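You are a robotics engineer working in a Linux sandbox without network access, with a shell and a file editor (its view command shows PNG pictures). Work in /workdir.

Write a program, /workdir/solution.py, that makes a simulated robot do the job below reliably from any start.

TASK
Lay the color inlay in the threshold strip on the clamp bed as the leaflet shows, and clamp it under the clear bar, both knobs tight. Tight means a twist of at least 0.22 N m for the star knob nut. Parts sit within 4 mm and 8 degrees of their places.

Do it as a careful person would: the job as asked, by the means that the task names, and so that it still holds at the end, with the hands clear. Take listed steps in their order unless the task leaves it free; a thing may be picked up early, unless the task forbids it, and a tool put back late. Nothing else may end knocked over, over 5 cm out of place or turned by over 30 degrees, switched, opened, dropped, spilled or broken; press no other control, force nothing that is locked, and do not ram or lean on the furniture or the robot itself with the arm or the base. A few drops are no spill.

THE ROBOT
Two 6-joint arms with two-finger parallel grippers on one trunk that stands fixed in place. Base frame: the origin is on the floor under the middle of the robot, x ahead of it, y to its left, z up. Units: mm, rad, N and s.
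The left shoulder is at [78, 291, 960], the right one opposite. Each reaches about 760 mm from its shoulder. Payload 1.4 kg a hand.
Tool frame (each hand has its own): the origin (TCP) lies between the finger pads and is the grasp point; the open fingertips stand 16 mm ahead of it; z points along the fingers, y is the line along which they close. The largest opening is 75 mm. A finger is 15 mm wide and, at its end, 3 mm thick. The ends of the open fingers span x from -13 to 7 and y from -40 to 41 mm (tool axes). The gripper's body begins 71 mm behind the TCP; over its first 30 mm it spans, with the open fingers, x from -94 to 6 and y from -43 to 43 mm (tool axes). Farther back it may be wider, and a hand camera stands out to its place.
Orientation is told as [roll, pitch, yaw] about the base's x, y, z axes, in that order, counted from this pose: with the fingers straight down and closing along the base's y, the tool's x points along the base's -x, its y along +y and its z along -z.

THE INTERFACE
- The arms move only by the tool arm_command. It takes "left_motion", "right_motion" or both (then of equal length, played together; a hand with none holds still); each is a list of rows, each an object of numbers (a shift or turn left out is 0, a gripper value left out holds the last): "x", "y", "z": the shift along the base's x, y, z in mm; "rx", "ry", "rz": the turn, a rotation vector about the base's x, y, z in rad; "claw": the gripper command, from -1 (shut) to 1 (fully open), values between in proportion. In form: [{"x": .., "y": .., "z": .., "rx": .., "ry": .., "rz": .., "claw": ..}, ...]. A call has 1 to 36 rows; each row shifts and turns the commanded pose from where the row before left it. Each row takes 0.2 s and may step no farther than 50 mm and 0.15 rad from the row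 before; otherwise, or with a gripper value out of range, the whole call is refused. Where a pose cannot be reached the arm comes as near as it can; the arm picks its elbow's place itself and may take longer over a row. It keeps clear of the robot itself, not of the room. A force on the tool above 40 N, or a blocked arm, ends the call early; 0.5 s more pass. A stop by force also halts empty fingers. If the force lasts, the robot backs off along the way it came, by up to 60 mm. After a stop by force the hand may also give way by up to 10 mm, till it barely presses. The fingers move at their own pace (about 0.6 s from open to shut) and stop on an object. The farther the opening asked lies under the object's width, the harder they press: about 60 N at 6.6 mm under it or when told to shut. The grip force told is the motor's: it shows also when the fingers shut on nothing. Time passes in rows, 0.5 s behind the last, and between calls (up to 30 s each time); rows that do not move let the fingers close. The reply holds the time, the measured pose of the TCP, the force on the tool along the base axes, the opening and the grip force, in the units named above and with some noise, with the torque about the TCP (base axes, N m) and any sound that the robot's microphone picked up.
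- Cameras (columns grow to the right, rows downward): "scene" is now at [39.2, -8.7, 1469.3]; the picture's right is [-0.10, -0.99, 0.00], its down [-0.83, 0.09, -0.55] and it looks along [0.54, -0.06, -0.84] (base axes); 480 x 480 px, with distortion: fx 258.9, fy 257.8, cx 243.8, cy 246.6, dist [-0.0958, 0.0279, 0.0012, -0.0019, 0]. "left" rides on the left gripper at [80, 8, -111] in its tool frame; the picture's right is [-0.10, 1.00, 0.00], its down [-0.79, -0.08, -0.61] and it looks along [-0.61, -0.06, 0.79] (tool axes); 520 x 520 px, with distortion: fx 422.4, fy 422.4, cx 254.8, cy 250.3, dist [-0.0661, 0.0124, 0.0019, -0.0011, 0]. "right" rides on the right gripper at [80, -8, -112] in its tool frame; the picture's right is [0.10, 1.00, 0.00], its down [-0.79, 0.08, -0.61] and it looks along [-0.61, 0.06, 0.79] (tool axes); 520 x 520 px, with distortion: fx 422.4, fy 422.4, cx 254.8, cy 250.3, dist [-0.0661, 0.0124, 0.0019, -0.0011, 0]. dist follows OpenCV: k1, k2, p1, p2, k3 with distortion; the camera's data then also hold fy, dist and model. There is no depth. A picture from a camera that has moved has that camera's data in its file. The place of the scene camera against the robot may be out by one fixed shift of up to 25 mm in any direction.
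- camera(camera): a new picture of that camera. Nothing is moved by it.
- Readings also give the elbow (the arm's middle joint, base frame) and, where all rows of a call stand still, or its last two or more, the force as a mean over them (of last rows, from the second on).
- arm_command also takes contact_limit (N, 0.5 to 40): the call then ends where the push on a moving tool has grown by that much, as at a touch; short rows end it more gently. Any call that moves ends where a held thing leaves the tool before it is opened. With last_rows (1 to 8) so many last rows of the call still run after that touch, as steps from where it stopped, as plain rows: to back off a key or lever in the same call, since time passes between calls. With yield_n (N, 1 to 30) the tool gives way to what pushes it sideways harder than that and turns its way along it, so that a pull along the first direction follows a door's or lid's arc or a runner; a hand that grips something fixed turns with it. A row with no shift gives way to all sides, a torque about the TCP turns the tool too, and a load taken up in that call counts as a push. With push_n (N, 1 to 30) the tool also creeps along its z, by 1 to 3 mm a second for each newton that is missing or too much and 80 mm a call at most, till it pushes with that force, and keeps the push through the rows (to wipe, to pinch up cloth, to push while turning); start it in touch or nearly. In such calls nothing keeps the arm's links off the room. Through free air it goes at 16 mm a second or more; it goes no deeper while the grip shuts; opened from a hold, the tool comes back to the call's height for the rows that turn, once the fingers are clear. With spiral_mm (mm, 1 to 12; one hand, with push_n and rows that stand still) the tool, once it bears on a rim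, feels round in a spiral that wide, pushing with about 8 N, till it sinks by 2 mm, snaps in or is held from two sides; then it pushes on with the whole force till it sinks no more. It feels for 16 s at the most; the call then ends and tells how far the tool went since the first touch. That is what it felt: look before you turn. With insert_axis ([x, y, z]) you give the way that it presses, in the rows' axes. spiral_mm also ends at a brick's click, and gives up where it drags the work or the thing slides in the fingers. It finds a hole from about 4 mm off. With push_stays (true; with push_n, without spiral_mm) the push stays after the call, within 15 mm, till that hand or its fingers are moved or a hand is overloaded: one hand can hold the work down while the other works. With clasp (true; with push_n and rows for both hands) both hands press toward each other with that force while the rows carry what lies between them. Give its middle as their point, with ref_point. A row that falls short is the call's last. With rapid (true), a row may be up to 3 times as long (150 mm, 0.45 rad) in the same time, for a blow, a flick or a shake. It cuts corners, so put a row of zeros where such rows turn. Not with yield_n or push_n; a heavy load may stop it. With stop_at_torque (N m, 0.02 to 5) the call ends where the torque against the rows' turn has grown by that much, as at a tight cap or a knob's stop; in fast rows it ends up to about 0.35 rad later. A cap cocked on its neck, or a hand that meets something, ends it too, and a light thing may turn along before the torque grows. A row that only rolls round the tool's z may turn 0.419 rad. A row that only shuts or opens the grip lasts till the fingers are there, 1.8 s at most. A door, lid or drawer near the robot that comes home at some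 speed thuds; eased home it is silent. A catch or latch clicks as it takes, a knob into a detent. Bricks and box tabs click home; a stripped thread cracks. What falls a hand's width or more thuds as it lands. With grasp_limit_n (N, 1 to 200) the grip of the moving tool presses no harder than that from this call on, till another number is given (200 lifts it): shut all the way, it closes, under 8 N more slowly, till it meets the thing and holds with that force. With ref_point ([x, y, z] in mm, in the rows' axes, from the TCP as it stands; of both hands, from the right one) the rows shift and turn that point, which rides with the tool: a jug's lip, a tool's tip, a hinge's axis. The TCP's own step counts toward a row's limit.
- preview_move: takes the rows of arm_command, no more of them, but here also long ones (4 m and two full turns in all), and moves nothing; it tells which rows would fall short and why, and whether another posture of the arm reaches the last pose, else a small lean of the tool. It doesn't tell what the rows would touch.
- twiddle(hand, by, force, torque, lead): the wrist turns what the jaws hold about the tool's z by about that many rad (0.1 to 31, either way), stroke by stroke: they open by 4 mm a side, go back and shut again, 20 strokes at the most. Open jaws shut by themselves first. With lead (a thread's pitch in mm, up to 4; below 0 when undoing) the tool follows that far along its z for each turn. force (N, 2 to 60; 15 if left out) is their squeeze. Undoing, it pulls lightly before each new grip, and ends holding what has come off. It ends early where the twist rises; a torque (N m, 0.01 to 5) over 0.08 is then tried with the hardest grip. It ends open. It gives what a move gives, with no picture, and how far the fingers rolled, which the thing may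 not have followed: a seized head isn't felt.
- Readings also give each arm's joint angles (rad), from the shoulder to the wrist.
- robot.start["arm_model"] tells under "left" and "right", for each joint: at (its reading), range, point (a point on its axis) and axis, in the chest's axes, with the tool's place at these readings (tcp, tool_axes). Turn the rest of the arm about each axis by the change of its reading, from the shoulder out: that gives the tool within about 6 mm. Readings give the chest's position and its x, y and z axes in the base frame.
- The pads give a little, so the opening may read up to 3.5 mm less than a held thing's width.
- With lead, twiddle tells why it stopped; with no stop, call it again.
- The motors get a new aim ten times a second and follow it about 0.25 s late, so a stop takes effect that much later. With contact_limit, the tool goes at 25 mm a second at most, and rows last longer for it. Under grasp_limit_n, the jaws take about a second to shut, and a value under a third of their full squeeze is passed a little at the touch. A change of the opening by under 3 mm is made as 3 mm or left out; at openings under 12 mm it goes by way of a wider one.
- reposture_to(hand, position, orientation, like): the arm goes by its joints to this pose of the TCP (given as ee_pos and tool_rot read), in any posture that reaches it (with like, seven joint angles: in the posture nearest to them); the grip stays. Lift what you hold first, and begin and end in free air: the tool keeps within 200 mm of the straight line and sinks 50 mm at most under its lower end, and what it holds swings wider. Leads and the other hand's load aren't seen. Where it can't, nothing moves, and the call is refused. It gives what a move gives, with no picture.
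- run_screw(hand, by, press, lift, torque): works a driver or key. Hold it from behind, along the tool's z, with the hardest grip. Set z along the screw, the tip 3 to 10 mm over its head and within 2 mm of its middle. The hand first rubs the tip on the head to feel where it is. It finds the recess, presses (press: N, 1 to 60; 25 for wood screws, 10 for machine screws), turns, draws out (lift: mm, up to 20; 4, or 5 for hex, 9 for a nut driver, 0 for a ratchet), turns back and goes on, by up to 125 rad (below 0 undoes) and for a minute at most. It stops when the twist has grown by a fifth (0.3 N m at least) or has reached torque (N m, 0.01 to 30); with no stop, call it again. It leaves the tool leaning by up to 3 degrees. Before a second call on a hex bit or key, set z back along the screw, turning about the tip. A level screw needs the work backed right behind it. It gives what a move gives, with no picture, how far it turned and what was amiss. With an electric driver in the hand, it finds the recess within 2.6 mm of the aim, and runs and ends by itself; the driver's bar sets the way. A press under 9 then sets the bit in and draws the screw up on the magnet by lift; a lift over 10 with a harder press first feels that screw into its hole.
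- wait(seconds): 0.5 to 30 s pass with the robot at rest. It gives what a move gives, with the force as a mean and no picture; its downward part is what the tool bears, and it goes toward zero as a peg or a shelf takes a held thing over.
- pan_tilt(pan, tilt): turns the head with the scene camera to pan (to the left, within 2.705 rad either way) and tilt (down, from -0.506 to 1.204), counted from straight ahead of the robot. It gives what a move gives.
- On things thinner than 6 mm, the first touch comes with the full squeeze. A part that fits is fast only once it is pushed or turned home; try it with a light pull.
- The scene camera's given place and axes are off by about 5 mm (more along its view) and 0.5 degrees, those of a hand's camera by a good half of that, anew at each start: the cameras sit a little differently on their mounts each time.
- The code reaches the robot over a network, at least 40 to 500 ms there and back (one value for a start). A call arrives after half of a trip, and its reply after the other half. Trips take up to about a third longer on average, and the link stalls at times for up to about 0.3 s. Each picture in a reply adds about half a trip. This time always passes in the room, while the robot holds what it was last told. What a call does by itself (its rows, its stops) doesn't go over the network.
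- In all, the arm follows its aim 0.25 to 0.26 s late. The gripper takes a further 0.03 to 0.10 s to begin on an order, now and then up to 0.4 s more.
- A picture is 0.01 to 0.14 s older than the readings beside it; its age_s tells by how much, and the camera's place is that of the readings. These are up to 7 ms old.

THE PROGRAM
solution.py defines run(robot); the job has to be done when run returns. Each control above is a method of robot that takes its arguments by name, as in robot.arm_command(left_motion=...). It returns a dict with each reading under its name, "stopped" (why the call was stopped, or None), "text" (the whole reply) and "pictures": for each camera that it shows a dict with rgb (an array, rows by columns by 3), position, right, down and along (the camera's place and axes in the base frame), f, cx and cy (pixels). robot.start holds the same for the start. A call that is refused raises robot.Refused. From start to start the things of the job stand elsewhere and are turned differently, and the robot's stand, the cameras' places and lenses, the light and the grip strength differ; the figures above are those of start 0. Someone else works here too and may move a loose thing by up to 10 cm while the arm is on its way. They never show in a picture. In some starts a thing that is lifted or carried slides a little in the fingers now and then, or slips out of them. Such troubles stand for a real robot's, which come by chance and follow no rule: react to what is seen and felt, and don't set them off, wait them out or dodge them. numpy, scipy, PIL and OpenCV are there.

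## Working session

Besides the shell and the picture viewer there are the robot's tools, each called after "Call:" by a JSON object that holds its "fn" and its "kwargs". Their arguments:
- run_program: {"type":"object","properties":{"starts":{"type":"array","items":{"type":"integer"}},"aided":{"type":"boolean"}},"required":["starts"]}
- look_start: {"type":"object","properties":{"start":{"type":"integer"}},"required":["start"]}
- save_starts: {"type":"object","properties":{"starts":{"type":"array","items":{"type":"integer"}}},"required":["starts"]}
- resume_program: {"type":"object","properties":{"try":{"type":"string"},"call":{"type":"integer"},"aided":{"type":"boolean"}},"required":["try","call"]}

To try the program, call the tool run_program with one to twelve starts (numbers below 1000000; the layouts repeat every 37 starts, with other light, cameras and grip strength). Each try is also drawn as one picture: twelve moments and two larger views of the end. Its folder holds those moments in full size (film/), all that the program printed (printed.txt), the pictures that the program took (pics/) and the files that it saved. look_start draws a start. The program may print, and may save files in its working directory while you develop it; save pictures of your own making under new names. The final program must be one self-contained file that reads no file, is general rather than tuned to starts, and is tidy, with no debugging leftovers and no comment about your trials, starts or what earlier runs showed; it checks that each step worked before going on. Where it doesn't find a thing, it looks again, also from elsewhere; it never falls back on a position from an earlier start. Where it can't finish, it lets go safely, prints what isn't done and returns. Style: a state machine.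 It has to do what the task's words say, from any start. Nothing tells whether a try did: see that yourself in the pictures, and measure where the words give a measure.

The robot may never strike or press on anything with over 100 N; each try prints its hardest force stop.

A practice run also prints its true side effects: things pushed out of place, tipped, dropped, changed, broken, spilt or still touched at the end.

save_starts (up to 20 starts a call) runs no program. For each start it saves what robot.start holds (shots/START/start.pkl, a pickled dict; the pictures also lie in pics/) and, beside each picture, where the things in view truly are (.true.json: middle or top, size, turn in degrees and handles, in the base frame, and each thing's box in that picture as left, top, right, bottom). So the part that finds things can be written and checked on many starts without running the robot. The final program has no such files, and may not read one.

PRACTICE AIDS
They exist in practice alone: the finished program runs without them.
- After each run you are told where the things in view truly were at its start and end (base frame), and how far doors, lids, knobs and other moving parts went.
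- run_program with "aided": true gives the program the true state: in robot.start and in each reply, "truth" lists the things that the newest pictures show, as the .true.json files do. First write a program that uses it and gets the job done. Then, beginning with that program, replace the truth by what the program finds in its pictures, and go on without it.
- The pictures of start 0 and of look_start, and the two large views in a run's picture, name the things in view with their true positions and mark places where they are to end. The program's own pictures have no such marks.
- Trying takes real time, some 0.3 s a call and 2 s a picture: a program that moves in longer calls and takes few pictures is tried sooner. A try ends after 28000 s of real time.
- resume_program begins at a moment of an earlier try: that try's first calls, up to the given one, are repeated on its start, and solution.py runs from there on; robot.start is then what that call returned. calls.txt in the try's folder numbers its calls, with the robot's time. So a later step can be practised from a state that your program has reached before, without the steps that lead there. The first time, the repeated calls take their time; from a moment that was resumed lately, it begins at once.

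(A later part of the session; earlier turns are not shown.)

```bash
cd /workdir && cat src/00_head.py src/10_geom.py src/20_arm.py
```

```text
"""Lays the colour inlay in the threshold strip and clamps it under the clear bar."""

import collections
import enum
import itertools
import math

import cv2
import numpy as np
from scipy.optimize import least_squares
from scipy.spatial import ConvexHull
from scipy.spatial.transform import Rotation

# ----------------------------------------------------------------- geometry

UP = np.array([0.0, 0.0, 1.0])
FINGERS_DOWN = np.diag([-1.0, 1.0, -1.0])


def spin(axis, angle):
    """The rotation about axis 0, 1 or 2; an array of angles gives an array of rotations."""
    R = np.zeros(np.shape(angle) + (3, 3))
    i, j = (axis + 1) % 3, (axis + 2) % 3
    R[..., axis, axis] = 1
    R[..., i, i] = R[..., j, j] = np.cos(angle)
    R[..., j, i] = np.sin(angle)
    R[..., i, j] = -R[..., j, i]
    return R


def rot_x(angle):
    return spin(0, angle)


def rot_y(angle):
    return spin(1, angle)


def rot_z(angle):
    return spin(2, angle)


def rot_exp(v):
    v = np.asarray(v, float)
    angle = np.linalg.norm(v, axis=-1)[..., None, None]
    K = np.cross(np.eye(3), v[..., None, :])
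    return np.eye(3) + np.sinc(angle / math.pi) * K + np.sinc(angle / math.tau) ** 2 / 2 * K @ K


def rot_log(R):
    return Rotation.from_matrix(R.reshape(-1, 3, 3)).as_rotvec().reshape(R.shape[:-1])


def unit(v):
    v = np.asarray(v, float)
    return v / (np.linalg.norm(v, axis=-1, keepdims=True) + 1e-12)


def wrap(a, period=math.tau):
    return (a + period / 2) % period - period / 2


def pose(p=(0, 0, 0), R=np.eye(3)):
    T = np.zeros(np.broadcast_shapes(np.shape(p)[:-1], np.shape(R)[:-2]) + (4, 4))
    T[..., :3, 3], T[..., :3, :3], T[..., 3, 3] = p, R, 1
    return T


def inverse(T):
    R = np.swapaxes(T[..., :3, :3], -1, -2)
    return pose(-(R @ T[..., :3, 3:])[..., 0], R)


def apply(T, points):
    moved = np.asarray(points, float) @ np.swapaxes(T[..., :3, :3], -1, -2)
    return moved + (T[:3, 3] if T.ndim == 2 else T[..., None, :3, 3])


def shifted(T, d):
    return pose(T[..., :3, 3] + d, T[..., :3, :3])


def nudged(T, x):
    """T shifted by x[:3] and turned by x[3:] about its own origin, in the parent's axes."""
    return pose(T[..., :3, 3] + x[..., :3], rot_exp(x[..., 3:]) @ T[..., :3, :3])


def offset(T, origin):
    """The x for which nudged(origin, x) is T."""
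    turn = rot_log(T[..., :3, :3] @ np.swapaxes(origin[..., :3, :3], -1, -2))
    return np.concatenate([T[..., :3, 3] - origin[..., :3, 3], turn], axis=-1)


def distance(A, B):
    x = offset(A, B)
    return np.linalg.norm(x[:3]), np.linalg.norm(x[3:])


def heading(T):
    return math.atan2(T[1, 0], T[0, 0])


def tilt(T):
    return math.acos(np.clip(T[2, 2], -1, 1))


def attitude(yaw, lean=0.0, roll=0.0):
    """Hand turned by yaw, leaning about its closing axis, which roll takes out of level."""
    return rot_z(yaw) @ rot_x(roll) @ rot_y(lean) @ FINGERS_DOWN


def grid(*axes):
    """Every combination of the given values, as one flat array for each axis."""
    return [a.ravel() for a in np.meshgrid(*axes, indexing="ij")]


def degrees(first, last, step):
    return np.radians(np.arange(first, last + step / 2, step))


def logistic(x):
    return 1 / (1 + np.exp(-np.clip(x, -30, 30)))


class Solid:
    """A convex body with points sampled along its edges, from a least radius outward."""

    def __init__(self, corners, spacing=2.0, fillet=0.0, beyond=0.0):
        hull = ConvexHull(corners)
        self.corners = hull.points[hull.vertices]
        self.fillet = fillet
        planes = []
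        for e in hull.equations:
            if not any(e[:3] @ p[:3] > 0.99999 for p in planes):
                planes.append(e)
        self.planes = np.array(planes)
        on = abs(self.corners @ self.planes[:, :3].T + self.planes[:, 3]) < 0.02
        rows = []
        for i, j in itertools.combinations(range(len(self.corners)), 2):
            faces = np.nonzero(on[i] & on[j])[0]
            if len(faces) == 2:
                a, d = self.corners[i], self.corners[j] - self.corners[i]
                count = max(1, int(np.linalg.norm(d) / spacing))
                normals = self.planes[faces, :3].ravel()
                rows += [np.r_[a + d * k / (count + 1), unit(d), normals, np.linalg.norm(d) / count]
                         for k in range(1, count + 1)]
        rows = np.array([row for row in rows if math.hypot(*row[:2]) >= beyond])
        self.points, self.tangents, self.face_a, self.face_b, self.lengths = np.split(rows, [3, 6, 9, 12], axis=1)

    def hollowed(self):
        """Turns the edges into those of a recess of this shape, open at the top."""
        level = abs(self.tangents[:, 2]) < 0.5
        self.points, self.tangents, self.lengths = self.points[level], self.tangents[level], self.lengths[level]
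        self.face_a = -(self.face_a + self.face_b)[level] * (1, 1, 0)
        self.face_b = 0 * self.face_a + UP
        return self

    def hides(self, eye, points, margin=0.0):
        """Whether the sight lines from eye to the points pass through the body (its own frame)."""
        grown = self.planes[:, 3] - self.fillet - margin
        start = self.planes[:, :3] @ eye + grown
        rate = (points - eye) @ self.planes[:, :3].T
        t = -start / np.where(abs(rate) < 1e-9, 1e-9, rate)
        enter = np.where(rate < 0, t, 0).max(axis=1)
        leave = np.where(rate >= 0, t, 1).min(axis=1)
        return enter < leave


def prism(outline, low, high):
    return [(x, y, z) for x, y in outline for z in (low, high)]


def box(length, width, low, high):
    return prism([(i * length / 2, j * width / 2) for i in (-1, 1) for j in (-1, 1)], low, high)


def lathe(profile, centre=(0, 0), sides=16):
    turns = np.arange(sides) * 2 * math.pi / sides
    return [(centre[0] + r * math.cos(a), centre[1] + r * math.sin(a), z) for r, z in profile for a in turns]




# ----------------------------------------------------------------- the arms

UPPER_ARM, FOREARM, FOREARM_BEND = 264.0, math.hypot(245, 60), math.atan2(60, 245)
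SHOULDER_LINK, WRIST_LINK = 20.0, 74.0
TCP_FROM_WRIST = np.array([43.8, 0.0, 166.3])
JOINT_LOW = np.array([-2.583, -1.536, 0.035, -1.536, 0.035, -2.059])
JOINT_HIGH = np.array([3.019, 2.059, 2.7, 1.536, 3.107, 2.059])
FRICTION = np.array([2.8, 7.0, 3.5, 4.5, 4.5, 4.0]) / 1000
STIFFNESS = np.array([80.0, 80.0, 80.0, 10.0, 10.0, 10.0]) * 1000
FULL_OPENING = 75.0
UNMODELLED = np.diag(np.array([0.4, 0.4, 0.4, 0.001, 0.001, 0.001]) ** 2)


class Setback(Exception):
    """A step did not work out; the state machine decides how to go on."""


def shoulder(side):
    return np.array([60.0, -300.0 * side, 960.0])


def forward(side, q):
    """Tool poses in the base frame for joint angles q (the six that move)."""
    swing, lift, elbow, wrist, sideways, roll = np.moveaxis(q, -1, 0)
    tip, fore = lift + elbow + wrist - math.pi, lift + elbow - FOREARM_BEND
    out = SHOULDER_LINK + UPPER_ARM * np.sin(lift) + FOREARM * np.sin(fore) - WRIST_LINK * np.sin(tip)
    up = UPPER_ARM * np.cos(lift) + FOREARM * np.cos(fore) - WRIST_LINK * np.cos(tip)
    R = rot_z(side * swing) @ rot_y(tip) @ rot_x(side * (math.pi / 2 - sideways)) @ rot_z(-side * roll)
    R = R @ FINGERS_DOWN
    p = np.stack([out * np.cos(swing), side * out * np.sin(swing), up], axis=-1)
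    return pose(p + shoulder(side) + R @ TCP_FROM_WRIST, R)


def backward(side, T):
    """Joint angles for tool poses, and how far the elbow is from stretched out, in mm."""
    w = T[..., :3, 3] - T[..., :3, :3] @ TCP_FROM_WRIST - shoulder(side)
    swing = np.arctan2(w[..., 1], w[..., 0])
    R = rot_z(-swing) @ T[..., :3, :3]
    tip, sideways = np.arctan2(-R[..., 0, 2], -R[..., 2, 2]), np.arcsin(np.clip(R[..., 1, 2], -1, 1))
    R = rot_x(-sideways) @ rot_y(-tip) @ R @ FINGERS_DOWN
    out = np.hypot(w[..., 0], w[..., 1]) - SHOULDER_LINK + WRIST_LINK * np.sin(tip)
    up = w[..., 2] + WRIST_LINK * np.cos(tip)
    span = np.hypot(out, up)
    bend = np.arccos(np.clip((span ** 2 - UPPER_ARM ** 2 - FOREARM ** 2) / (2 * UPPER_ARM * FOREARM), -1, 1))
    lift = np.arctan2(out, up) - np.arctan2(FOREARM * np.sin(bend), UPPER_ARM + FOREARM * np.cos(bend))
    elbow = bend + FOREARM_BEND
    roll = -side * np.arctan2(R[..., 1, 0], R[..., 0, 0])
    q = [side * swing, lift, elbow, tip + math.pi - lift - elbow, math.pi / 2 - side * sideways, roll]
    return np.stack(q, axis=-1), UPPER_ARM + FOREARM - span


def gravity_torques(side, q):
    """Rough torques of the arm's own weight on its joints, in N m."""
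    swing, lift, elbow, wrist, sideways, roll = np.moveaxis(q, -1, 0)
    tip = lift + elbow + wrist - math.pi
    upper, fore = UPPER_ARM * np.sin(lift), FOREARM * np.sin(lift + elbow - FOREARM_BEND)
    bent = rot_y(tip) @ rot_x(side * (math.pi / 2 - sideways))
    R = bent @ rot_z(-side * roll) @ FINGERS_DOWN
    hand = R @ np.array([20.0, 0.0, 60.0])
    moment = np.cross(hand, -0.9 * UP)
    at_wrist = 0.9 * hand[..., 0] - 1.15 * WRIST_LINK * np.sin(tip)
    at_elbow = at_wrist + 2.0 * fore
    torques = [0 * swing, at_elbow + 3.3 * upper, at_elbow, at_wrist,
               -side * (moment * bent[..., 0]).sum(-1), side * (moment * R[..., 2]).sum(-1)]
    return np.stack(torques, axis=-1) / 102


class Calibration:
    """Where a hand truly is on the bench, given its joint readings; learnt from pictures.

    The unknowns are the joints' zero errors, their sag under load and their play, small
    displacements of the arm's foot and of the hand on the wrist, and a smooth drift of the hand's
    place with the posture, which is largest where the elbow is nearly straight.
    """

    ZERO, SAG, PLAY, FOOT, FLANGE, DRIFT = (slice(6 * k, 6 * k + 6 if k < 5 else None) for k in range(6))
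    SPREAD = np.r_[[0.03] * 6, 1e-6, 0.003, 0.003, 0.015, 0.02, 0.02, 0.002, [0.0007] * 5,
                   [18.0] * 3, [0.012] * 3, [1.0] * 3, [0.004] * 3,
                   np.outer([1.5] * 6 + [0], [1, 1, 1]).ravel() + np.r_[[0] * 18, 6, 1, 2]]

    def __init__(self, side, base):
        self.side, self.base = side, base
        self.x = np.zeros(len(self.SPREAD))
        self.covariance = np.diag(self.SPREAD ** 2)
        self.sightings = []
        self.slack = np.zeros(6)
        self.last_miss = np.eye(4)

    def moved(self, change):
        """Follows each joint through its play, from -1 to 1."""
        self.slack = np.clip(self.slack + change / 0.004, -1, 1)

    def modelled(self, q, slack, x):
        straight = np.logaddexp(0, (0.98 - q[..., 2:3]) / 0.04) * 0.1
        shapes = np.concatenate([q - (0.2, 0.8, 1.0, 1.1, 1.57, 0.0), straight], axis=-1) * (1, 1, 1, 1, 1, 0.3, 1)
        drift = (shapes[..., None] * x[..., self.DRIFT].reshape(*x.shape[:-1], 7, 3)).sum(axis=-2)
        true = q + x[..., self.ZERO] + x[..., self.SAG] * gravity_torques(self.side, q) + x[..., self.PLAY] * slack
        T = shifted(forward(self.side, true), (rot_z(self.side * q[..., 0]) @ drift[..., None])[..., 0])
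        foot = pose(shoulder(self.side))
        return self.base @ nudged(foot, x[..., self.FOOT]) @ inverse(foot) @ T @ nudged(np.eye(4), x[..., self.FLANGE])

    def slopes(self, q, slack):
        steps = self.SPREAD * 1e-3
        T = self.modelled(q[:, None], slack[:, None], self.x + np.diag(steps))
        return np.swapaxes(offset(T, self.modelled(q, slack, self.x)[:, None]), 1, 2) / steps

    def tool(self, q):
        return self.modelled(q, self.slack, self.x) @ self.last_miss

    def joints(self, T, margin=0.08):
        """The readings at which the tool is truly at T, and whether the arm gets there with a margin to its stops."""
        told = inverse(self.base) @ T
        for _ in range(4):
            q, spare = backward(self.side, told)
            told = forward(self.side, q) @ inverse(self.tool(q)) @ T
        q, spare = backward(self.side, told)
        inside = np.all((q > JOINT_LOW + margin) & (q < JOINT_HIGH - margin), axis=-1)
        return q, inside & (spare > 0.5 + 40 * margin)

    def noise(self, J):
        loose = J[..., self.ZERO] * (0.0015, 0.0005, 0.0005, 0.0015, 0.0012, 0.0012)
        return loose @ np.swapaxes(loose, -1, -2) + UNMODELLED

    def doubt(self, q):
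        J = self.slopes(q[None], self.slack[None])[0]
        return J @ self.covariance @ J.T + self.noise(J)

    def learn(self, q, T, information):
        """Takes in that the tool was seen at T."""
        noise = self.noise(self.slopes(q[None], self.slack[None])[0])
        weight = np.linalg.inv(np.eye(6) + information @ noise) @ information
        self.sightings.append((q, self.slack, T, (weight + weight.T) / 2))
        Q, slack, seen, W = (np.array(column) for column in zip(*self.sightings[-120:]))
        prior = np.diag(self.SPREAD ** -2.0)
        for _ in range(3):
            J, e = self.slopes(Q, slack), offset(self.modelled(Q, slack, self.x), seen)
            trust = 1 / (1 + np.einsum("ni,nij,nj->n", e, W, e) / 40)
            JW = np.swapaxes(J, 1, 2) @ W * trust[:, None, None]
            self.covariance = np.linalg.inv(prior + (JW @ J).sum(axis=0))
            self.x = self.x - self.covariance @ (prior @ self.x + np.einsum("naj,nj->a", JW, e))
        self.last_miss = inverse(self.modelled(q, self.slack, self.x)) @ T


def between(a, b, shares):
    return np.add(a, np.outer(shares, np.subtract(b, a)))


def eased(count):
    """Shares of a way for count rows, with a gentle start and end."""
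    speed = np.minimum(1, np.minimum(np.arange(1, count + 1), np.arange(count, 0, -1)) / 3)
    return np.cumsum(speed) / speed.sum()


class Lag:
    """By how much each joint stays behind its aim, learnt from the moves through free air.

    There is a sag that changes slowly with posture and load, and a drag against the way that the
    joint last went, which grows up to the joint's friction.
    """

    def __init__(self):
        self.sag, self.friction, self.drag = np.zeros(6), FRICTION, np.zeros(6)
        self.covariance = np.array([np.diag([0.003, friction / 2]) ** 2 for friction in FRICTION])

    def follow(self, change):
        self.drag = np.clip(self.drag + change, -self.friction, self.friction)
        self.covariance[:, 0, 0] += 2e-5 * abs(change).max()

    def load_changed(self):
        self.covariance[:, 0, 0] += 0.015 ** 2

    def unload(self):
        self.sag = np.zeros(6)
        self.load_changed()

    def learn(self, lag):
        share = self.drag / self.friction
        slope = np.c_[np.ones(6), share]
        spread = (self.covariance * slope[:, None]).sum(axis=2)
        gain = spread / ((spread * slope).sum(axis=1, keepdims=True) + 0.002 ** 2)
        self.covariance -= gain[:, :, None] * spread[:, None]
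        self.covariance += np.diag([0.0008, 0.0002]) ** 2
        sag, friction = gain.T * (lag - self.sag - self.drag)
        self.sag, self.friction = self.sag + sag, np.clip(self.friction + friction, FRICTION / 3, FRICTION * 3)
        self.drag = share * self.friction


def play(parts, rest=1, opening=None, **options):
    """Sends one arm, or both together, through their aims, which are joint angles."""
    motions = {arm.name + "_motion": arm.rows(aims, rest) for arm, aims in parts.items()}
    for rows in motions.values():
        if opening is not None:
            rows[0]["claw"] = float(np.clip(2 * opening / FULL_OPENING - 1, -1, 1))
    for first in range(0, len(rows), 36):
        some = {name: rows[first:first + 36] for name, rows in motions.items()}
        reply = next(iter(parts)).robot.arm_command(**some, **options)
        for arm in parts:
            arm.read(reply)
        if reply["stopped"]:
            for arm in parts:
                arm.aim, arm.lag.drag = arm.q, np.zeros(6)
                arm.lag.load_changed()
            raise Setback(f"a move was {reply['stopped']}")


class Arm:
    """Moves one arm through true poses on the bench, making up for the lag of its joints."""

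    def __init__(self, robot, name):
        self.robot, self.name = robot, name
        self.side = 1 if name == "right" else -1
        self.model, self.lag = Calibration(self.side, np.eye(4)), Lag()
        self.q = np.delete(robot.start[name + "_joint angles"], 2)
        self.read(robot.start)
        self.aim = self.q
        self.told_mount = inverse(forward(self.side, self.q)) @ View(robot.start["pictures"][name]).told
        self.mount = self.told_mount
        self.held = self.in_hand = None

    def read(self, reply):
        R = Rotation.from_euler("xyz", reply[self.name + "_tool_rot"]).as_matrix()
        q = backward(self.side, pose(reply[self.name + "_ee_pos"], R @ FINGERS_DOWN))[0]
        self.model.moved(q - self.q)
        self.q = q
        self.opening = float(reply[self.name + "_grip_width"])
        self.moment = np.array(reply[self.name + "_moment"], float)
        trace(self, reply)  #dbg

    @property
    def tool(self):
        return self.model.tool(self.q)

    def joints(self, poses):
        q, reachable = self.model.joints(poses, 0.0)
        if not reachable.all():
            raise Setback(f"the {self.name} arm does not reach there")
        return q

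    def rows(self, aims, rest):
        """The rows of a call that goes through the aims, which are joint angles, and then stands still."""
        aims = np.array([self.aim, *aims, *[aims[-1] if len(aims) else self.aim] * rest])
        for change in np.diff(aims, axis=0):
            self.lag.follow(change)
        self.aim, poses = aims[-1], forward(self.side, aims)
        return [dict(zip(("x", "y", "z", "rx", "ry", "rz"), map(float, step))) for step in offset(poses[1:], poses[:-1])]

    def play(self, aims, rest=1, opening=None, **options):
        play({self: aims}, rest, opening, **options)

    def sampled(self, way, step):
        """As few points on way(shares), a curve of joint angles, as the step in mm allows."""
        for count in itertools.count(2):
            aims = way(np.r_[0, eased(count)])
            x = offset(forward(self.side, aims[1:]), forward(self.side, aims[:-1]))
            if np.linalg.norm(x[:, :3], axis=1).max() < step and np.linalg.norm(x[:, 3:], axis=1).max() < min(0.12, step / 80):
                return aims[1:]

    def sweep(self, way, step=42.0, opening=None):
        self.play(self.sampled(way, step), 2, opening)
        self.lag.learn(self.aim - self.q)

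    def slopes(self, q):
        """How the fingertips shift and turn with each joint."""
        tips = forward(self.side, q + 1e-5 * np.eye(7, 6)) @ pose(FINGER_LENGTH * UP)
        return offset(tips[:6], tips[6]) / 1e-5

    def way_to(self, T, step, force=(0, 0, 0)):
        """Aims that take up the joints' friction and then lead to the true pose T, to push there with a force."""
        end = self.joints(T)
        drag = self.lag.friction * np.clip((end - self.q) / 0.002, -1, 1)
        start = self.aim - self.lag.drag + drag
        end = end + self.lag.sag + drag + self.slopes(end)[:, :3] @ force / STIFFNESS
        return [start, *self.sampled(lambda shares: between(start, end, shares), step)]

    def move(self, T, step=6.0, opening=None):
        """A short, fine move through free air."""
        self.play(self.way_to(T, step), 1, opening)
        self.lag.learn(self.aim - self.q)
        log("     move", show(offset(self.tool, T)), "sag", self.lag.sag * 1000, self.lag.friction * 1000)  #dbg

    def settle(self, T, within=0.7, axes=(1, 1, 0.5), tries=4):
        for _ in range(tries):
            self.move(T)
            error = offset(self.tool, T)
            if np.linalg.norm(error[:3] * axes) < within and np.linalg.norm(error[3:]) < 0.012:
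                return

    def press(self, T, force=(0, 0, 0), step=3.0):
        """Heads for T, where the hand is to meet something and push on it; returns how far it ends from T."""
        self.play(self.way_to(T, step, force), 2)
        log("     press", show(offset(self.tool, T)))  #dbg
        return offset(self.tool, T)

    def way_along(self, poses, forces):
        """Aims that lead the tool through true poses, a row for each, pushing with one force or one for each."""
        joints = self.joints(poses)
        drags = self.lag.friction * np.clip(np.gradient(joints, axis=0) / 0.002, -1, 1)
        forces = np.broadcast_to(forces, (len(joints), 3))
        return joints + self.lag.sag + drags + [self.slopes(q)[:, :3] @ f / STIFFNESS for q, f in zip(joints, forces)]

    def follow(self, poses, forces=(0, 0, 0), rest=1):
        self.play(self.way_along(poses, forces), rest)

    def relax(self):
        """Takes the strain out of the joints, so that the hand stays put when it lets go."""
        self.play(between(self.aim, self.q + self.lag.sag, (0.5, 1)))
        self.lag.drag = np.zeros(6)

    def set_opening(self, opening, force=200):
        self.play([], opening=opening, grasp_limit_n=force)
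        self.play([], rest=2)
```

```bash
cd /workdir && cat src/30_view.py src/40_things.py src/50_fit.py
```

```text
# ----------------------------------------------------------------- pictures

TINT = np.array([-0.837, -0.546, 0.0])


def hues(colour):
    """Red and blue against green, and the brightness of green, all as logarithms."""
    logs = np.log(colour + 4)
    return np.stack([logs[..., 0] - logs[..., 1], logs[..., 2] - logs[..., 1], logs[..., 1]], axis=-1)


class View:
    """One picture, with the pose of its camera and the pixels that the hand leaves free."""

    def __init__(self, picture, T=None):
        self.image = picture["rgb"].astype(np.float32)
        self.size = self.image.shape[1::-1]
        self.focal = np.array([picture["f"], picture.get("fy", picture["f"])], float)
        self.centre = np.array([picture["cx"], picture["cy"]], float)
        self.dist = np.array(picture.get("dist", np.zeros(5)), float)
        u, _, vt = np.linalg.svd(np.array([picture["right"], picture["down"], picture["along"]], float).T)
        self.told = pose(picture["position"], u @ vt)
        self.T = self.told if T is None else T
        self.free = np.ones(self.image.shape[:2], np.uint8)
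        self.wood, self.untinted, self.glare = None, 0.0, 255.0

    def tint(self, colours):
        """The green that the clear bar adds to both wood and table; where red is overexposed, it is feigned."""
        return (hues(colours) @ TINT - self.untinted) * (colours[..., 0] < self.glare)

    def pixels(self, local):
        """Pixels of points in the camera's frame; those out of sight land far outside."""
        depth = np.maximum(local[..., 2], 1e-3)
        x, y = np.clip(local[..., 0] / depth, -1.6, 1.6), np.clip(local[..., 1] / depth, -1.6, 1.6)
        k1, k2, p1, p2, k3 = self.dist
        r2 = x * x + y * y
        k = 1 + r2 * (k1 + r2 * (k2 + r2 * k3))
        bent = [x * k + 2 * p1 * x * y + p2 * (r2 + 2 * x * x), y * k + p1 * (r2 + 2 * y * y) + 2 * p2 * x * y]
        return np.stack(bent, axis=-1) * self.focal + self.centre

    def project(self, points):
        return self.pixels(apply(inverse(self.T), points))

    def rays(self, pixels):
        """Sight lines in the camera's frame, scaled to a depth of one."""
        K = np.array([[self.focal[0], 0, self.centre[0]], [0, self.focal[1], self.centre[1]], [0, 0, 1]])
        flat = cv2.undistortPoints(np.array(pixels, float).reshape(-1, 1, 2), K, self.dist).reshape(-1, 2)
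        return np.c_[flat, np.ones(len(flat))]

    def on_level(self, pixels, z):
        d = self.rays(pixels) @ self.T[:3, :3].T
        return self.T[:3, 3] + d * ((z - self.T[2, 3]) / np.minimum(d[:, 2], -1e-3))[:, None]

    def is_free(self, pixels, border=4):
        u, v = np.moveaxis(np.rint(pixels).astype(int), -1, 0)
        inside = (u >= border) & (v >= border) & (u < self.size[0] - border) & (v < self.size[1] - border)
        return inside & (self.free[v * inside, u * inside] > 0)

    def sample(self, pixels, image=None):
        at = np.asarray(pixels, np.float32)
        image = self.image if image is None else image
        return cv2.remap(image, at[..., 0], at[..., 1], cv2.INTER_LINEAR, borderMode=cv2.BORDER_REPLICATE)


def edge_points(solid, eye, creases=False):
    """The outline of a solid as seen from eye: points, tangents, outward directions, crease flags."""
    sight = unit(solid.points - eye)
    a, b = -(solid.face_a * sight).sum(1), -(solid.face_b * sight).sum(1)
    crease = np.minimum(a, b) > 0.15
    keep = ((a > 0) != (b > 0)) | (crease & creases)
    out = unit(np.cross(solid.tangents, sight))
    out *= np.where((out * (solid.face_a + solid.face_b)).sum(1) < 0, -1, 1)[:, None]
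    points = solid.points + solid.fillet * out
    return points[keep], solid.tangents[keep], out[keep], crease[keep]


def find_edges(view, T, points, tangents, out, reach, likeness=None, gap=2.5):
    """Searches across each model edge point for the picture's edge.

    Returns the points that were in sight, the lines found (in the camera's frame, scaled so that
    line . point / depth is a distance in pixels) and the strength of each edge.
    """
    M = inverse(view.T) @ T
    at = view.pixels(apply(M, points))
    along = unit(view.pixels(apply(M, points + 0.2 * tangents)) - at)
    across = along[:, ::-1] * [1, -1]
    across *= np.where((across * (view.pixels(apply(M, points + 0.2 * out)) - at)).sum(1) < 0, -1, 1)[:, None]
    seen = view.is_free(at) & (apply(M, points)[:, 2] > 20)
    if not seen.any():
        return np.zeros((0, 3)), np.zeros((0, 3)), np.zeros(0)
    points, at, along, across = points[seen], at[seen], along[seen], across[seen]
    pad = int(2 * gap)
    steps = np.arange(-int(2 * reach) - pad, int(2 * reach) + pad + 1) / 2
    probes = at[:, None] + steps[:, None] * across[:, None]
    profile = sum(view.sample(probes + k * along[:, None]) for k in (-1.5, -0.5, 0.5, 1.5)) / 4
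    n = len(steps)
    slope = np.linalg.norm(profile[:, pad + 2:n - pad + 2] - profile[:, pad - 2:n - pad - 2], axis=2)
    score = np.minimum(slope, 40 + 0.15 * slope) * view.is_free(probes[:, pad:-pad], 2)
    if likeness is not None:
        score = score * likeness(profile[:, :-2 * pad], profile[:, 2 * pad:])
    score[:, 1:-1] *= (slope[:, 1:-1] >= slope[:, :-2]) & (slope[:, 1:-1] >= slope[:, 2:])
    steps = steps[pad:-pad]
    best = 1 + np.argmax((score * np.exp(-0.5 * (steps / reach) ** 2))[:, 1:-1], axis=1)
    rows = np.arange(len(best))
    before, peak, after = (slope[rows, best + k] for k in (-1, 0, 1))
    fine = np.clip(0.25 * (before - after) / np.minimum(before - 2 * peak + after, -1e-6), -0.25, 0.25)
    found = at + (steps[best] + fine)[:, None] * across
    lines = np.cross(view.rays(found), view.rays(found + along))
    lines *= view.focal[0] / np.linalg.norm(lines[:, :2], axis=1, keepdims=True)
    return points, lines, score[rows, best]


def edge_errors(M, points, lines):
    """Pixel distances of model points from their lines, and the derivatives by nudged(M, x)."""
    arm = points @ M[:3, :3].T
    local = arm + M[:3, 3]
    errors = (lines * local).sum(1) / local[:, 2]
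    slope = (lines - errors[:, None] * UP) / local[:, 2:]
    return errors, np.c_[slope, np.cross(arm, slope)]




# ----------------------------------------------------------------- the things of the job
# The bench frame has the base's axes, and its origin on the board under the middle of the bed.
# Each thing's own frame has its length along x and its origin in the middle of its underside.

BOARD_HEIGHT, TABLE = 752.0, -12.0
BED_TOP, STUD_TOP, STUD_PLACE, STUD_RADIUS = 20.0, 60.3, 152.3, 4.0
STRIP_SIZE, GROOVE_SIZE = (264.0, 56.0, 12.0), (241.4, 30.6, 3.0)
GROOVE_FLOOR = STRIP_SIZE[2] - GROOVE_SIZE[2]
BAR_SIZE = (336.0, 34.0, 12.0)
PIECE_WIDTH, PIECE_HEIGHT, JOINT = 29.6, 12.1, 0.2
KNOB_HEIGHT, HUB_HEIGHT, HUB_RADIUS, LOBE_RADIUS, PITCH = 23.0, 11.3, 9.7, 19.4, 1.25
ACROSS = pose(R=rot_z(-math.pi / 2))
HALF_TURN = pose(R=rot_z(math.pi))

BED = Solid(box(92.5, 340.8, 3.4, BED_TOP - 1.8), 4.0, fillet=1.8)
BOARD = Solid(np.add(box(310.0, 800.0, TABLE, 0.0), (-20, 0, 0)), 6.0)
PINS = [Solid(lathe([(4, BED_TOP), (4, BED_TOP + 4.5), (2, BED_TOP + 7.8)], centre), 1.5)
        for centre in [(0, 136.9), (0, -136.9), *itertools.product((-32.7, 32.7), (-95.2, 95.2))]]
STUDS = [Solid(lathe([(STUD_RADIUS, BED_TOP), (STUD_RADIUS, STUD_TOP - 1.5), (3, STUD_TOP)], (0, y)), 2.0)
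         for y in (STUD_PLACE, -STUD_PLACE)]

# The leaflet's pattern, in the order of laying: for the left half of the groove, each piece's
# middle and the ends of its far and near sides. The right half is the same, turned half round.
PATTERN = [
    ("black", -105, (-15, 15), (-15, 3)),
    ("pink", -84, (-6, 18), (-18, 6)),
    ("green", -60, (-6, 6), (-18, 18)),
    ("brown", -36, (-18, 18), (-6, 6)),
    ("blue", -12, (-6, 18), (-18, 6)),
]

# Hues of level faces against the board's wood, and what is added on a side, over wood or table.
HUES = {
    "wood": (0, 0, -0.1), "shaded wood": (0.04, -0.12, -0.9), "table": (-0.15, 0.23, -0.15),
    "orange": (0.55, -0.4, -0.5), "white": (-0.13, 0.22, 0.3), "black": (-0.11, 0.21, -0.8),
    "pink": (0.1, 0.19, 0.0), "green": (-0.27, -0.12, -0.12), "brown": (0.2, -0.02, -0.45),
    "blue": (-0.36, 0.46, -0.26),
}
SHADES = np.array([(0.15, -0.2, -0.85), (0.02, -0.03, -0.85)])
HUE_WEIGHTS = np.array([1.0, 1.0, 0.3])


Jaw = collections.namedtuple("Jaw", "axis centre half_height shifts skews fit_to_lay")


class Kind:
    """The shape and colour of a loose part, the ways in which it can lie and the ways to grip it."""

    def __init__(self, name, colour, solids, downs, period, jaws, force):
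        self.name, self.colour, self.solids, self.period = name, colour, solids, period
        self.jaws, self.force = jaws, force
        self.corners = np.vstack([solid.corners for solid in solids])
        self.height = self.corners[:, 2].max()
        self.radius = np.linalg.norm(self.corners[:, :2], axis=1).max()
        self.long, self.middle = self.radius > 50, self.height / 2 * UP
        self.rim = np.vstack([self.corners, *(solid.points for solid in solids)])
        self.surface = np.vstack([self.corners[::1 + len(self.corners) // 20], self.rim[len(self.corners)::3]])
        self.edged = solids
        turns = np.cross(downs, -UP) + (1e-9, 0, 0)
        self.rests = rot_exp(unit(turns) * np.arccos(unit(downs) @ -UP)[:, None])
        ups = self.rests[:, 2]
        self.crowns = self.middle + 0.9 * ups * (ups @ (self.corners - self.middle).T).max(axis=1, keepdims=True)

    def likeness(self, colours, wood):
        """From 0 to 1, how well the colours suit some face of this kind."""
        off, misfits = (hues(colours) - wood - HUES[self.colour]) * HUE_WEIGHTS, []
        for shade in SHADES * HUE_WEIGHTS:
            depth = np.clip(off @ shade / (shade @ shade), -0.2, 1.3)
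            misfits.append(((off - depth[..., None] * shade) ** 2).sum(-1))
        return np.exp(-(np.minimum(*misfits) / 0.17 ** 2) ** 2)


class Piece(Kind):
    def __init__(self, colour, middle, far, near):
        half, level = PIECE_WIDTH / 2, PIECE_HEIGHT / 2
        outline = np.array([(far[0], half), (far[1], half), (near[1], -half), (near[0], -half)], float)
        outline[:, 0] += JOINT * np.array([1, -1, -1, 1])
        sides = unit((np.roll(outline, -1, axis=0) - outline) @ [(0, 1, 0), (-1, 0, 0)])
        period = math.pi if far[0] == -near[1] else math.tau
        centre = np.r_[max(far[0], near[0]) + min(far[1], near[1]), 0, 2 * level] / 2
        jaws = [Jaw(sides[0], centre, level, (-2.5, 0, 2.5), (0, 12, -12, 22, -22), True),
                Jaw(unit(sides[1] - sides[3]), centre * (0.5, 1, 1), level, (0,), (0, 12, -12), False),
                Jaw(UP, centre, 12, (0,), (0, 15, -15, 30, -30), False)]
        solid = Solid(prism(outline, 0, PIECE_HEIGHT), 3.0)
        super().__init__(colour + " piece", colour, [solid], [-UP, UP, *sides], period, jaws, 14)
        outward = (GROOVE_SIZE[0] - 240) / 2 + 2 * JOINT * (middle + 120) / 24
        seat = pose((middle - outward, 0, GROOVE_FLOOR))
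        self.seats = [seat, HALF_TURN @ seat]
        self.slant = (far[0] - near[0]) / (2 * half)


class Knob(Kind):
    def __init__(self):
        turns = degrees(-20, 20, 8)
        lobe = (LOBE_RADIUS - 1.9 + 1.9 * np.cos(6 * turns))[:, None] * np.stack([np.cos(turns), np.sin(turns)], axis=1)
        pair = np.array(prism([*lobe, *-lobe], HUB_HEIGHT, KNOB_HEIGHT - 1.1))
        star = [Solid(pair @ rot_z(turn), 4.0, beyond=16.3) for turn in degrees(0, 120, 60)]
        hub = Solid(lathe([(HUB_RADIUS, 0), (HUB_RADIUS, KNOB_HEIGHT)], sides=12), 30.0)
        jaws = [Jaw(rot_z(turn)[:, 0], (HUB_HEIGHT + 2) * UP, 6, (0,), (0, 12, -12), True) for turn in degrees(30, 150, 60)]
        downs = [-UP, UP, (0, 1, 0), (0, 0.88, -0.47)]
        super().__init__("knob", "black", [*star, hub], downs, math.pi / 3, jaws, 20)
        self.edged = star


class Slab(Kind):
    def __init__(self, name, colour, size, skews):
        jaws = [Jaw(np.eye(3)[1], size[2] / 2 * UP, size[2] / 2, np.arange(-120, 121, 20), skews, True)]
        super().__init__(name, colour, [Solid(box(*size[:2], 0, size[2]), 3.0)], [-UP], math.pi, jaws, 60)
        self.size = size


class Strip(Slab):
    def __init__(self):
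        super().__init__("strip", "white", STRIP_SIZE, (0, 8, -8))
        (length, width, height), (long, wide, _) = STRIP_SIZE, GROOVE_SIZE
        rims = [np.add(box(length, (width - wide) / 2, 0, height), (0, k * (width + wide) / 4, 0)) for k in (1, -1)]
        rims += [np.add(box((length - long) / 2, width, 0, height), (k * (length + long) / 4, 0, 0)) for k in (1, -1)]
        self.edged = [self.solids[0], Solid(box(long, wide, GROOVE_FLOOR, height), 3.1).hollowed()]
        self.solids = [Solid(corners, 1e3) for corners in (box(length, width, 0, GROOVE_FLOOR), *rims)]


class Thing:
    """A loose part, with its pose on the bench where that is known."""

    def __init__(self, kind):
        self.kind, self.T, self.last_place, self.laid = kind, None, None, False

    def forget(self):
        if self.T is not None:
            self.last_place = self.middle
        self.T, self.laid = None, False

    @property
    def middle(self):
        return apply(self.T, self.kind.middle)

    @property
    def perched(self):
        return self.T is not None and self.middle[2] > BED_TOP


PIECES = [Piece(*row) for row in PATTERN]
KNOB, STRIP, BAR = Knob(), Strip(), Slab("bar", None, BAR_SIZE, range(-30, 31, 6))

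# One finger, with y counted outward from its pad.
FINGER_OUTER = np.array([[5.64, 3.22, 13.17], [5.84, 7.55, -11.96], [6.13, 24.87, -53.99]])
FINGER_INNER = np.array([[-7.49, -0.52, 12.38], [-51.3, 2.24, -35.8]])
FINGER_TIP = np.array([[4.22, 0.21, 16.97], [4.92, 2.03, 18.02]])
FINGER_LENGTH = 17.0


def both_fingers(points, opening):
    points = np.asarray(points, float) + (0, opening / 2, 0)
    return points, points * (1, -1, 1)


# ----------------------------------------------------------------- fitting shapes to pictures

Fit = collections.namedtuple("Fit", "T information share count")


def spread(*sigmas):
    return np.diag(np.array(sigmas, float) ** 2)


def narrowing(reach):
    return [*np.geomspace(reach, 2, 1 + int(math.log2(reach))), 2]


def fit_edges(views, T, outline, doubt, reaches, centre=None):
    """Moves a shape from pose T until its outline lies on the edges in the pictures.

    outline(view, eye, reach) yields (points, tangents, outward directions, likeness) in the shape's
    frame. doubt is the covariance of the pose about centre. The share of the fit is the part of
    the outline in sight that found its edge.
    """
    centre, prior = T if centre is None else centre, np.linalg.inv(doubt)
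    information, share, count = np.zeros((6, 6)), 0.0, 0
    for reach in reaches:
        matches, expected = [], 0
        for view in views:
            eye = apply(inverse(T), view.T[:3, 3])
            for points, tangents, out, likeness in outline(view, eye, reach):
                points, lines, strength = find_edges(view, T, points, tangents, out, reach, likeness)
                expected += len(points)
                matches.append((view.T, points[strength > 6], lines[strength > 6]))
        if sum(len(points) for _, points, _ in matches) < 6:
            return Fit(T, np.zeros((6, 6)), 0.0, 0)
        for _ in range(4):
            errors, slopes = [], []
            for camera, points, lines in matches:
                e, J = edge_errors(inverse(camera) @ T, points, lines)
                errors.append(e)
                slopes.append(J @ np.kron(np.eye(2), camera[:3, :3].T))
            e, J = np.concatenate(errors), np.vstack(slopes)
            w = 1 / (1 + (e / max(0.6, reach / 3)) ** 2) / max(1.8, reach / 3) ** 2
            information = J.T @ (J * w[:, None])
            T = nudged(T, -np.linalg.solve(information + prior, J.T @ (w * e) + prior @ offset(T, centre)))
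        count = int((abs(e) < 1.2).sum())
        share = count / expected
    return Fit(T, information, share, count)


DIRECTIONS = np.stack([np.cos(degrees(0, 345, 15)), np.sin(degrees(0, 345, 15))])


def extent(points):
    """How far a cloud of picture points reaches in each direction."""
    return (points @ DIRECTIONS).max(axis=-2)


class Blob:
    """A patch of one colour, by its extent on the camera's undistorted picture plane."""

    def __init__(self, view, mask):
        contour = max(cv2.findContours(mask, cv2.RETR_EXTERNAL, cv2.CHAIN_APPROX_NONE)[0], key=len)
        self.view, self.mask, self.area = view, mask, int(mask.sum())
        rim = contour[:, 0].astype(float)
        reach = view.rays(rim)[:, :2] @ DIRECTIONS * view.focal[0]
        self.extent = reach.max(axis=0) + 0.4
        self.whole = view.is_free(rim[reach.argmax(axis=0)] + 3 * DIRECTIONS.T, 1)
        self.middle = np.argwhere(mask).mean(axis=0)[::-1]

    def errors(self, corners, T):
        """By how many pixels the shape at T oversteps the patch; where that is cut off, only falling short counts."""
        local = apply(inverse(self.view.T) @ T, corners)
        over = extent(local[..., :2] / np.maximum(local[..., 2:], 10)) * self.view.focal[0] - self.extent
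        return np.where(self.whole, over, np.minimum(over, 0))

    def fit(self, corners, T, doubt):
        root = np.linalg.cholesky(doubt)

        def residuals(z):
            return np.r_[self.errors(corners, nudged(T, root @ z)) / 1.5, z]

        best = least_squares(residuals, np.zeros(6), loss="soft_l1", max_nfev=25)
        return nudged(T, root @ best.x), best.cost


def blobs(view, mask, smallest):
    mask = cv2.morphologyEx(mask.astype(np.uint8) & view.free, cv2.MORPH_OPEN, np.ones((3, 3), np.uint8))
    count, labels, stats, _ = cv2.connectedComponentsWithStats(mask, connectivity=4)
    found = [Blob(view, (labels == k).astype(np.uint8)) for k in range(1, count) if stats[k, 4] >= smallest]
    return sorted(found, key=lambda blob: -blob.area)


def finger_outline(opening):
    shares = np.linspace(0.15, 0.85, 12)
    edges = [(*FINGER_OUTER[:2], (0, 1, 0), shares), (*FINGER_OUTER[1:], (0, 1, 0), shares),
             (*FINGER_INNER, (0, -1, 0), shares), (*FINGER_TIP, (0, 0, 1), (0.4, 0.6))]
    points = np.vstack([between(a, b, s) for a, b, _, s in edges])
    tangents = np.vstack([np.tile(unit(b - a), (len(s), 1)) for a, b, _, s in edges])
    out = np.vstack([np.tile(o, (len(s), 1)) for _, _, o, s in edges])

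    def darker_inside(inside, outside):
        return np.clip((outside.sum(-1) - inside.sum(-1)) / 150, 0, 1) * (inside.max(-1) < 110)

    parts = [np.vstack(both_fingers(a, w)) for a, w in ((points, opening), (tangents, 0), (out, 0))]
    return lambda view, eye, reach: [(*parts, darker_inside)]


def find_mount(arm, picture):
    """Where the camera sits on the hand, from where it sees the open fingers."""
    view = View(picture, np.eye(4))
    doubt = spread(3, 3, 3, 0.002, 0.002, 0.002)
    fit = fit_edges([view], inverse(arm.told_mount), finger_outline(arm.opening), doubt, (22, 14, 8, 4, 3))
    return inverse(fit.T), fit.share


def hide_fingers(view, arm):
    covered = np.zeros_like(view.free)
    finger = np.vstack([FINGER_TIP, FINGER_OUTER, [(6, 32, -70), (-60, 2, -60)], FINGER_INNER[::-1]])
    for corners in both_fingers(finger, arm.opening):
        cv2.fillPoly(covered, [np.int32(view.pixels(apply(inverse(arm.mount), corners)))], 1)
    covered[372:] = 1
    view.free = 1 - cv2.dilate(covered, np.ones((9, 9), np.uint8))
```

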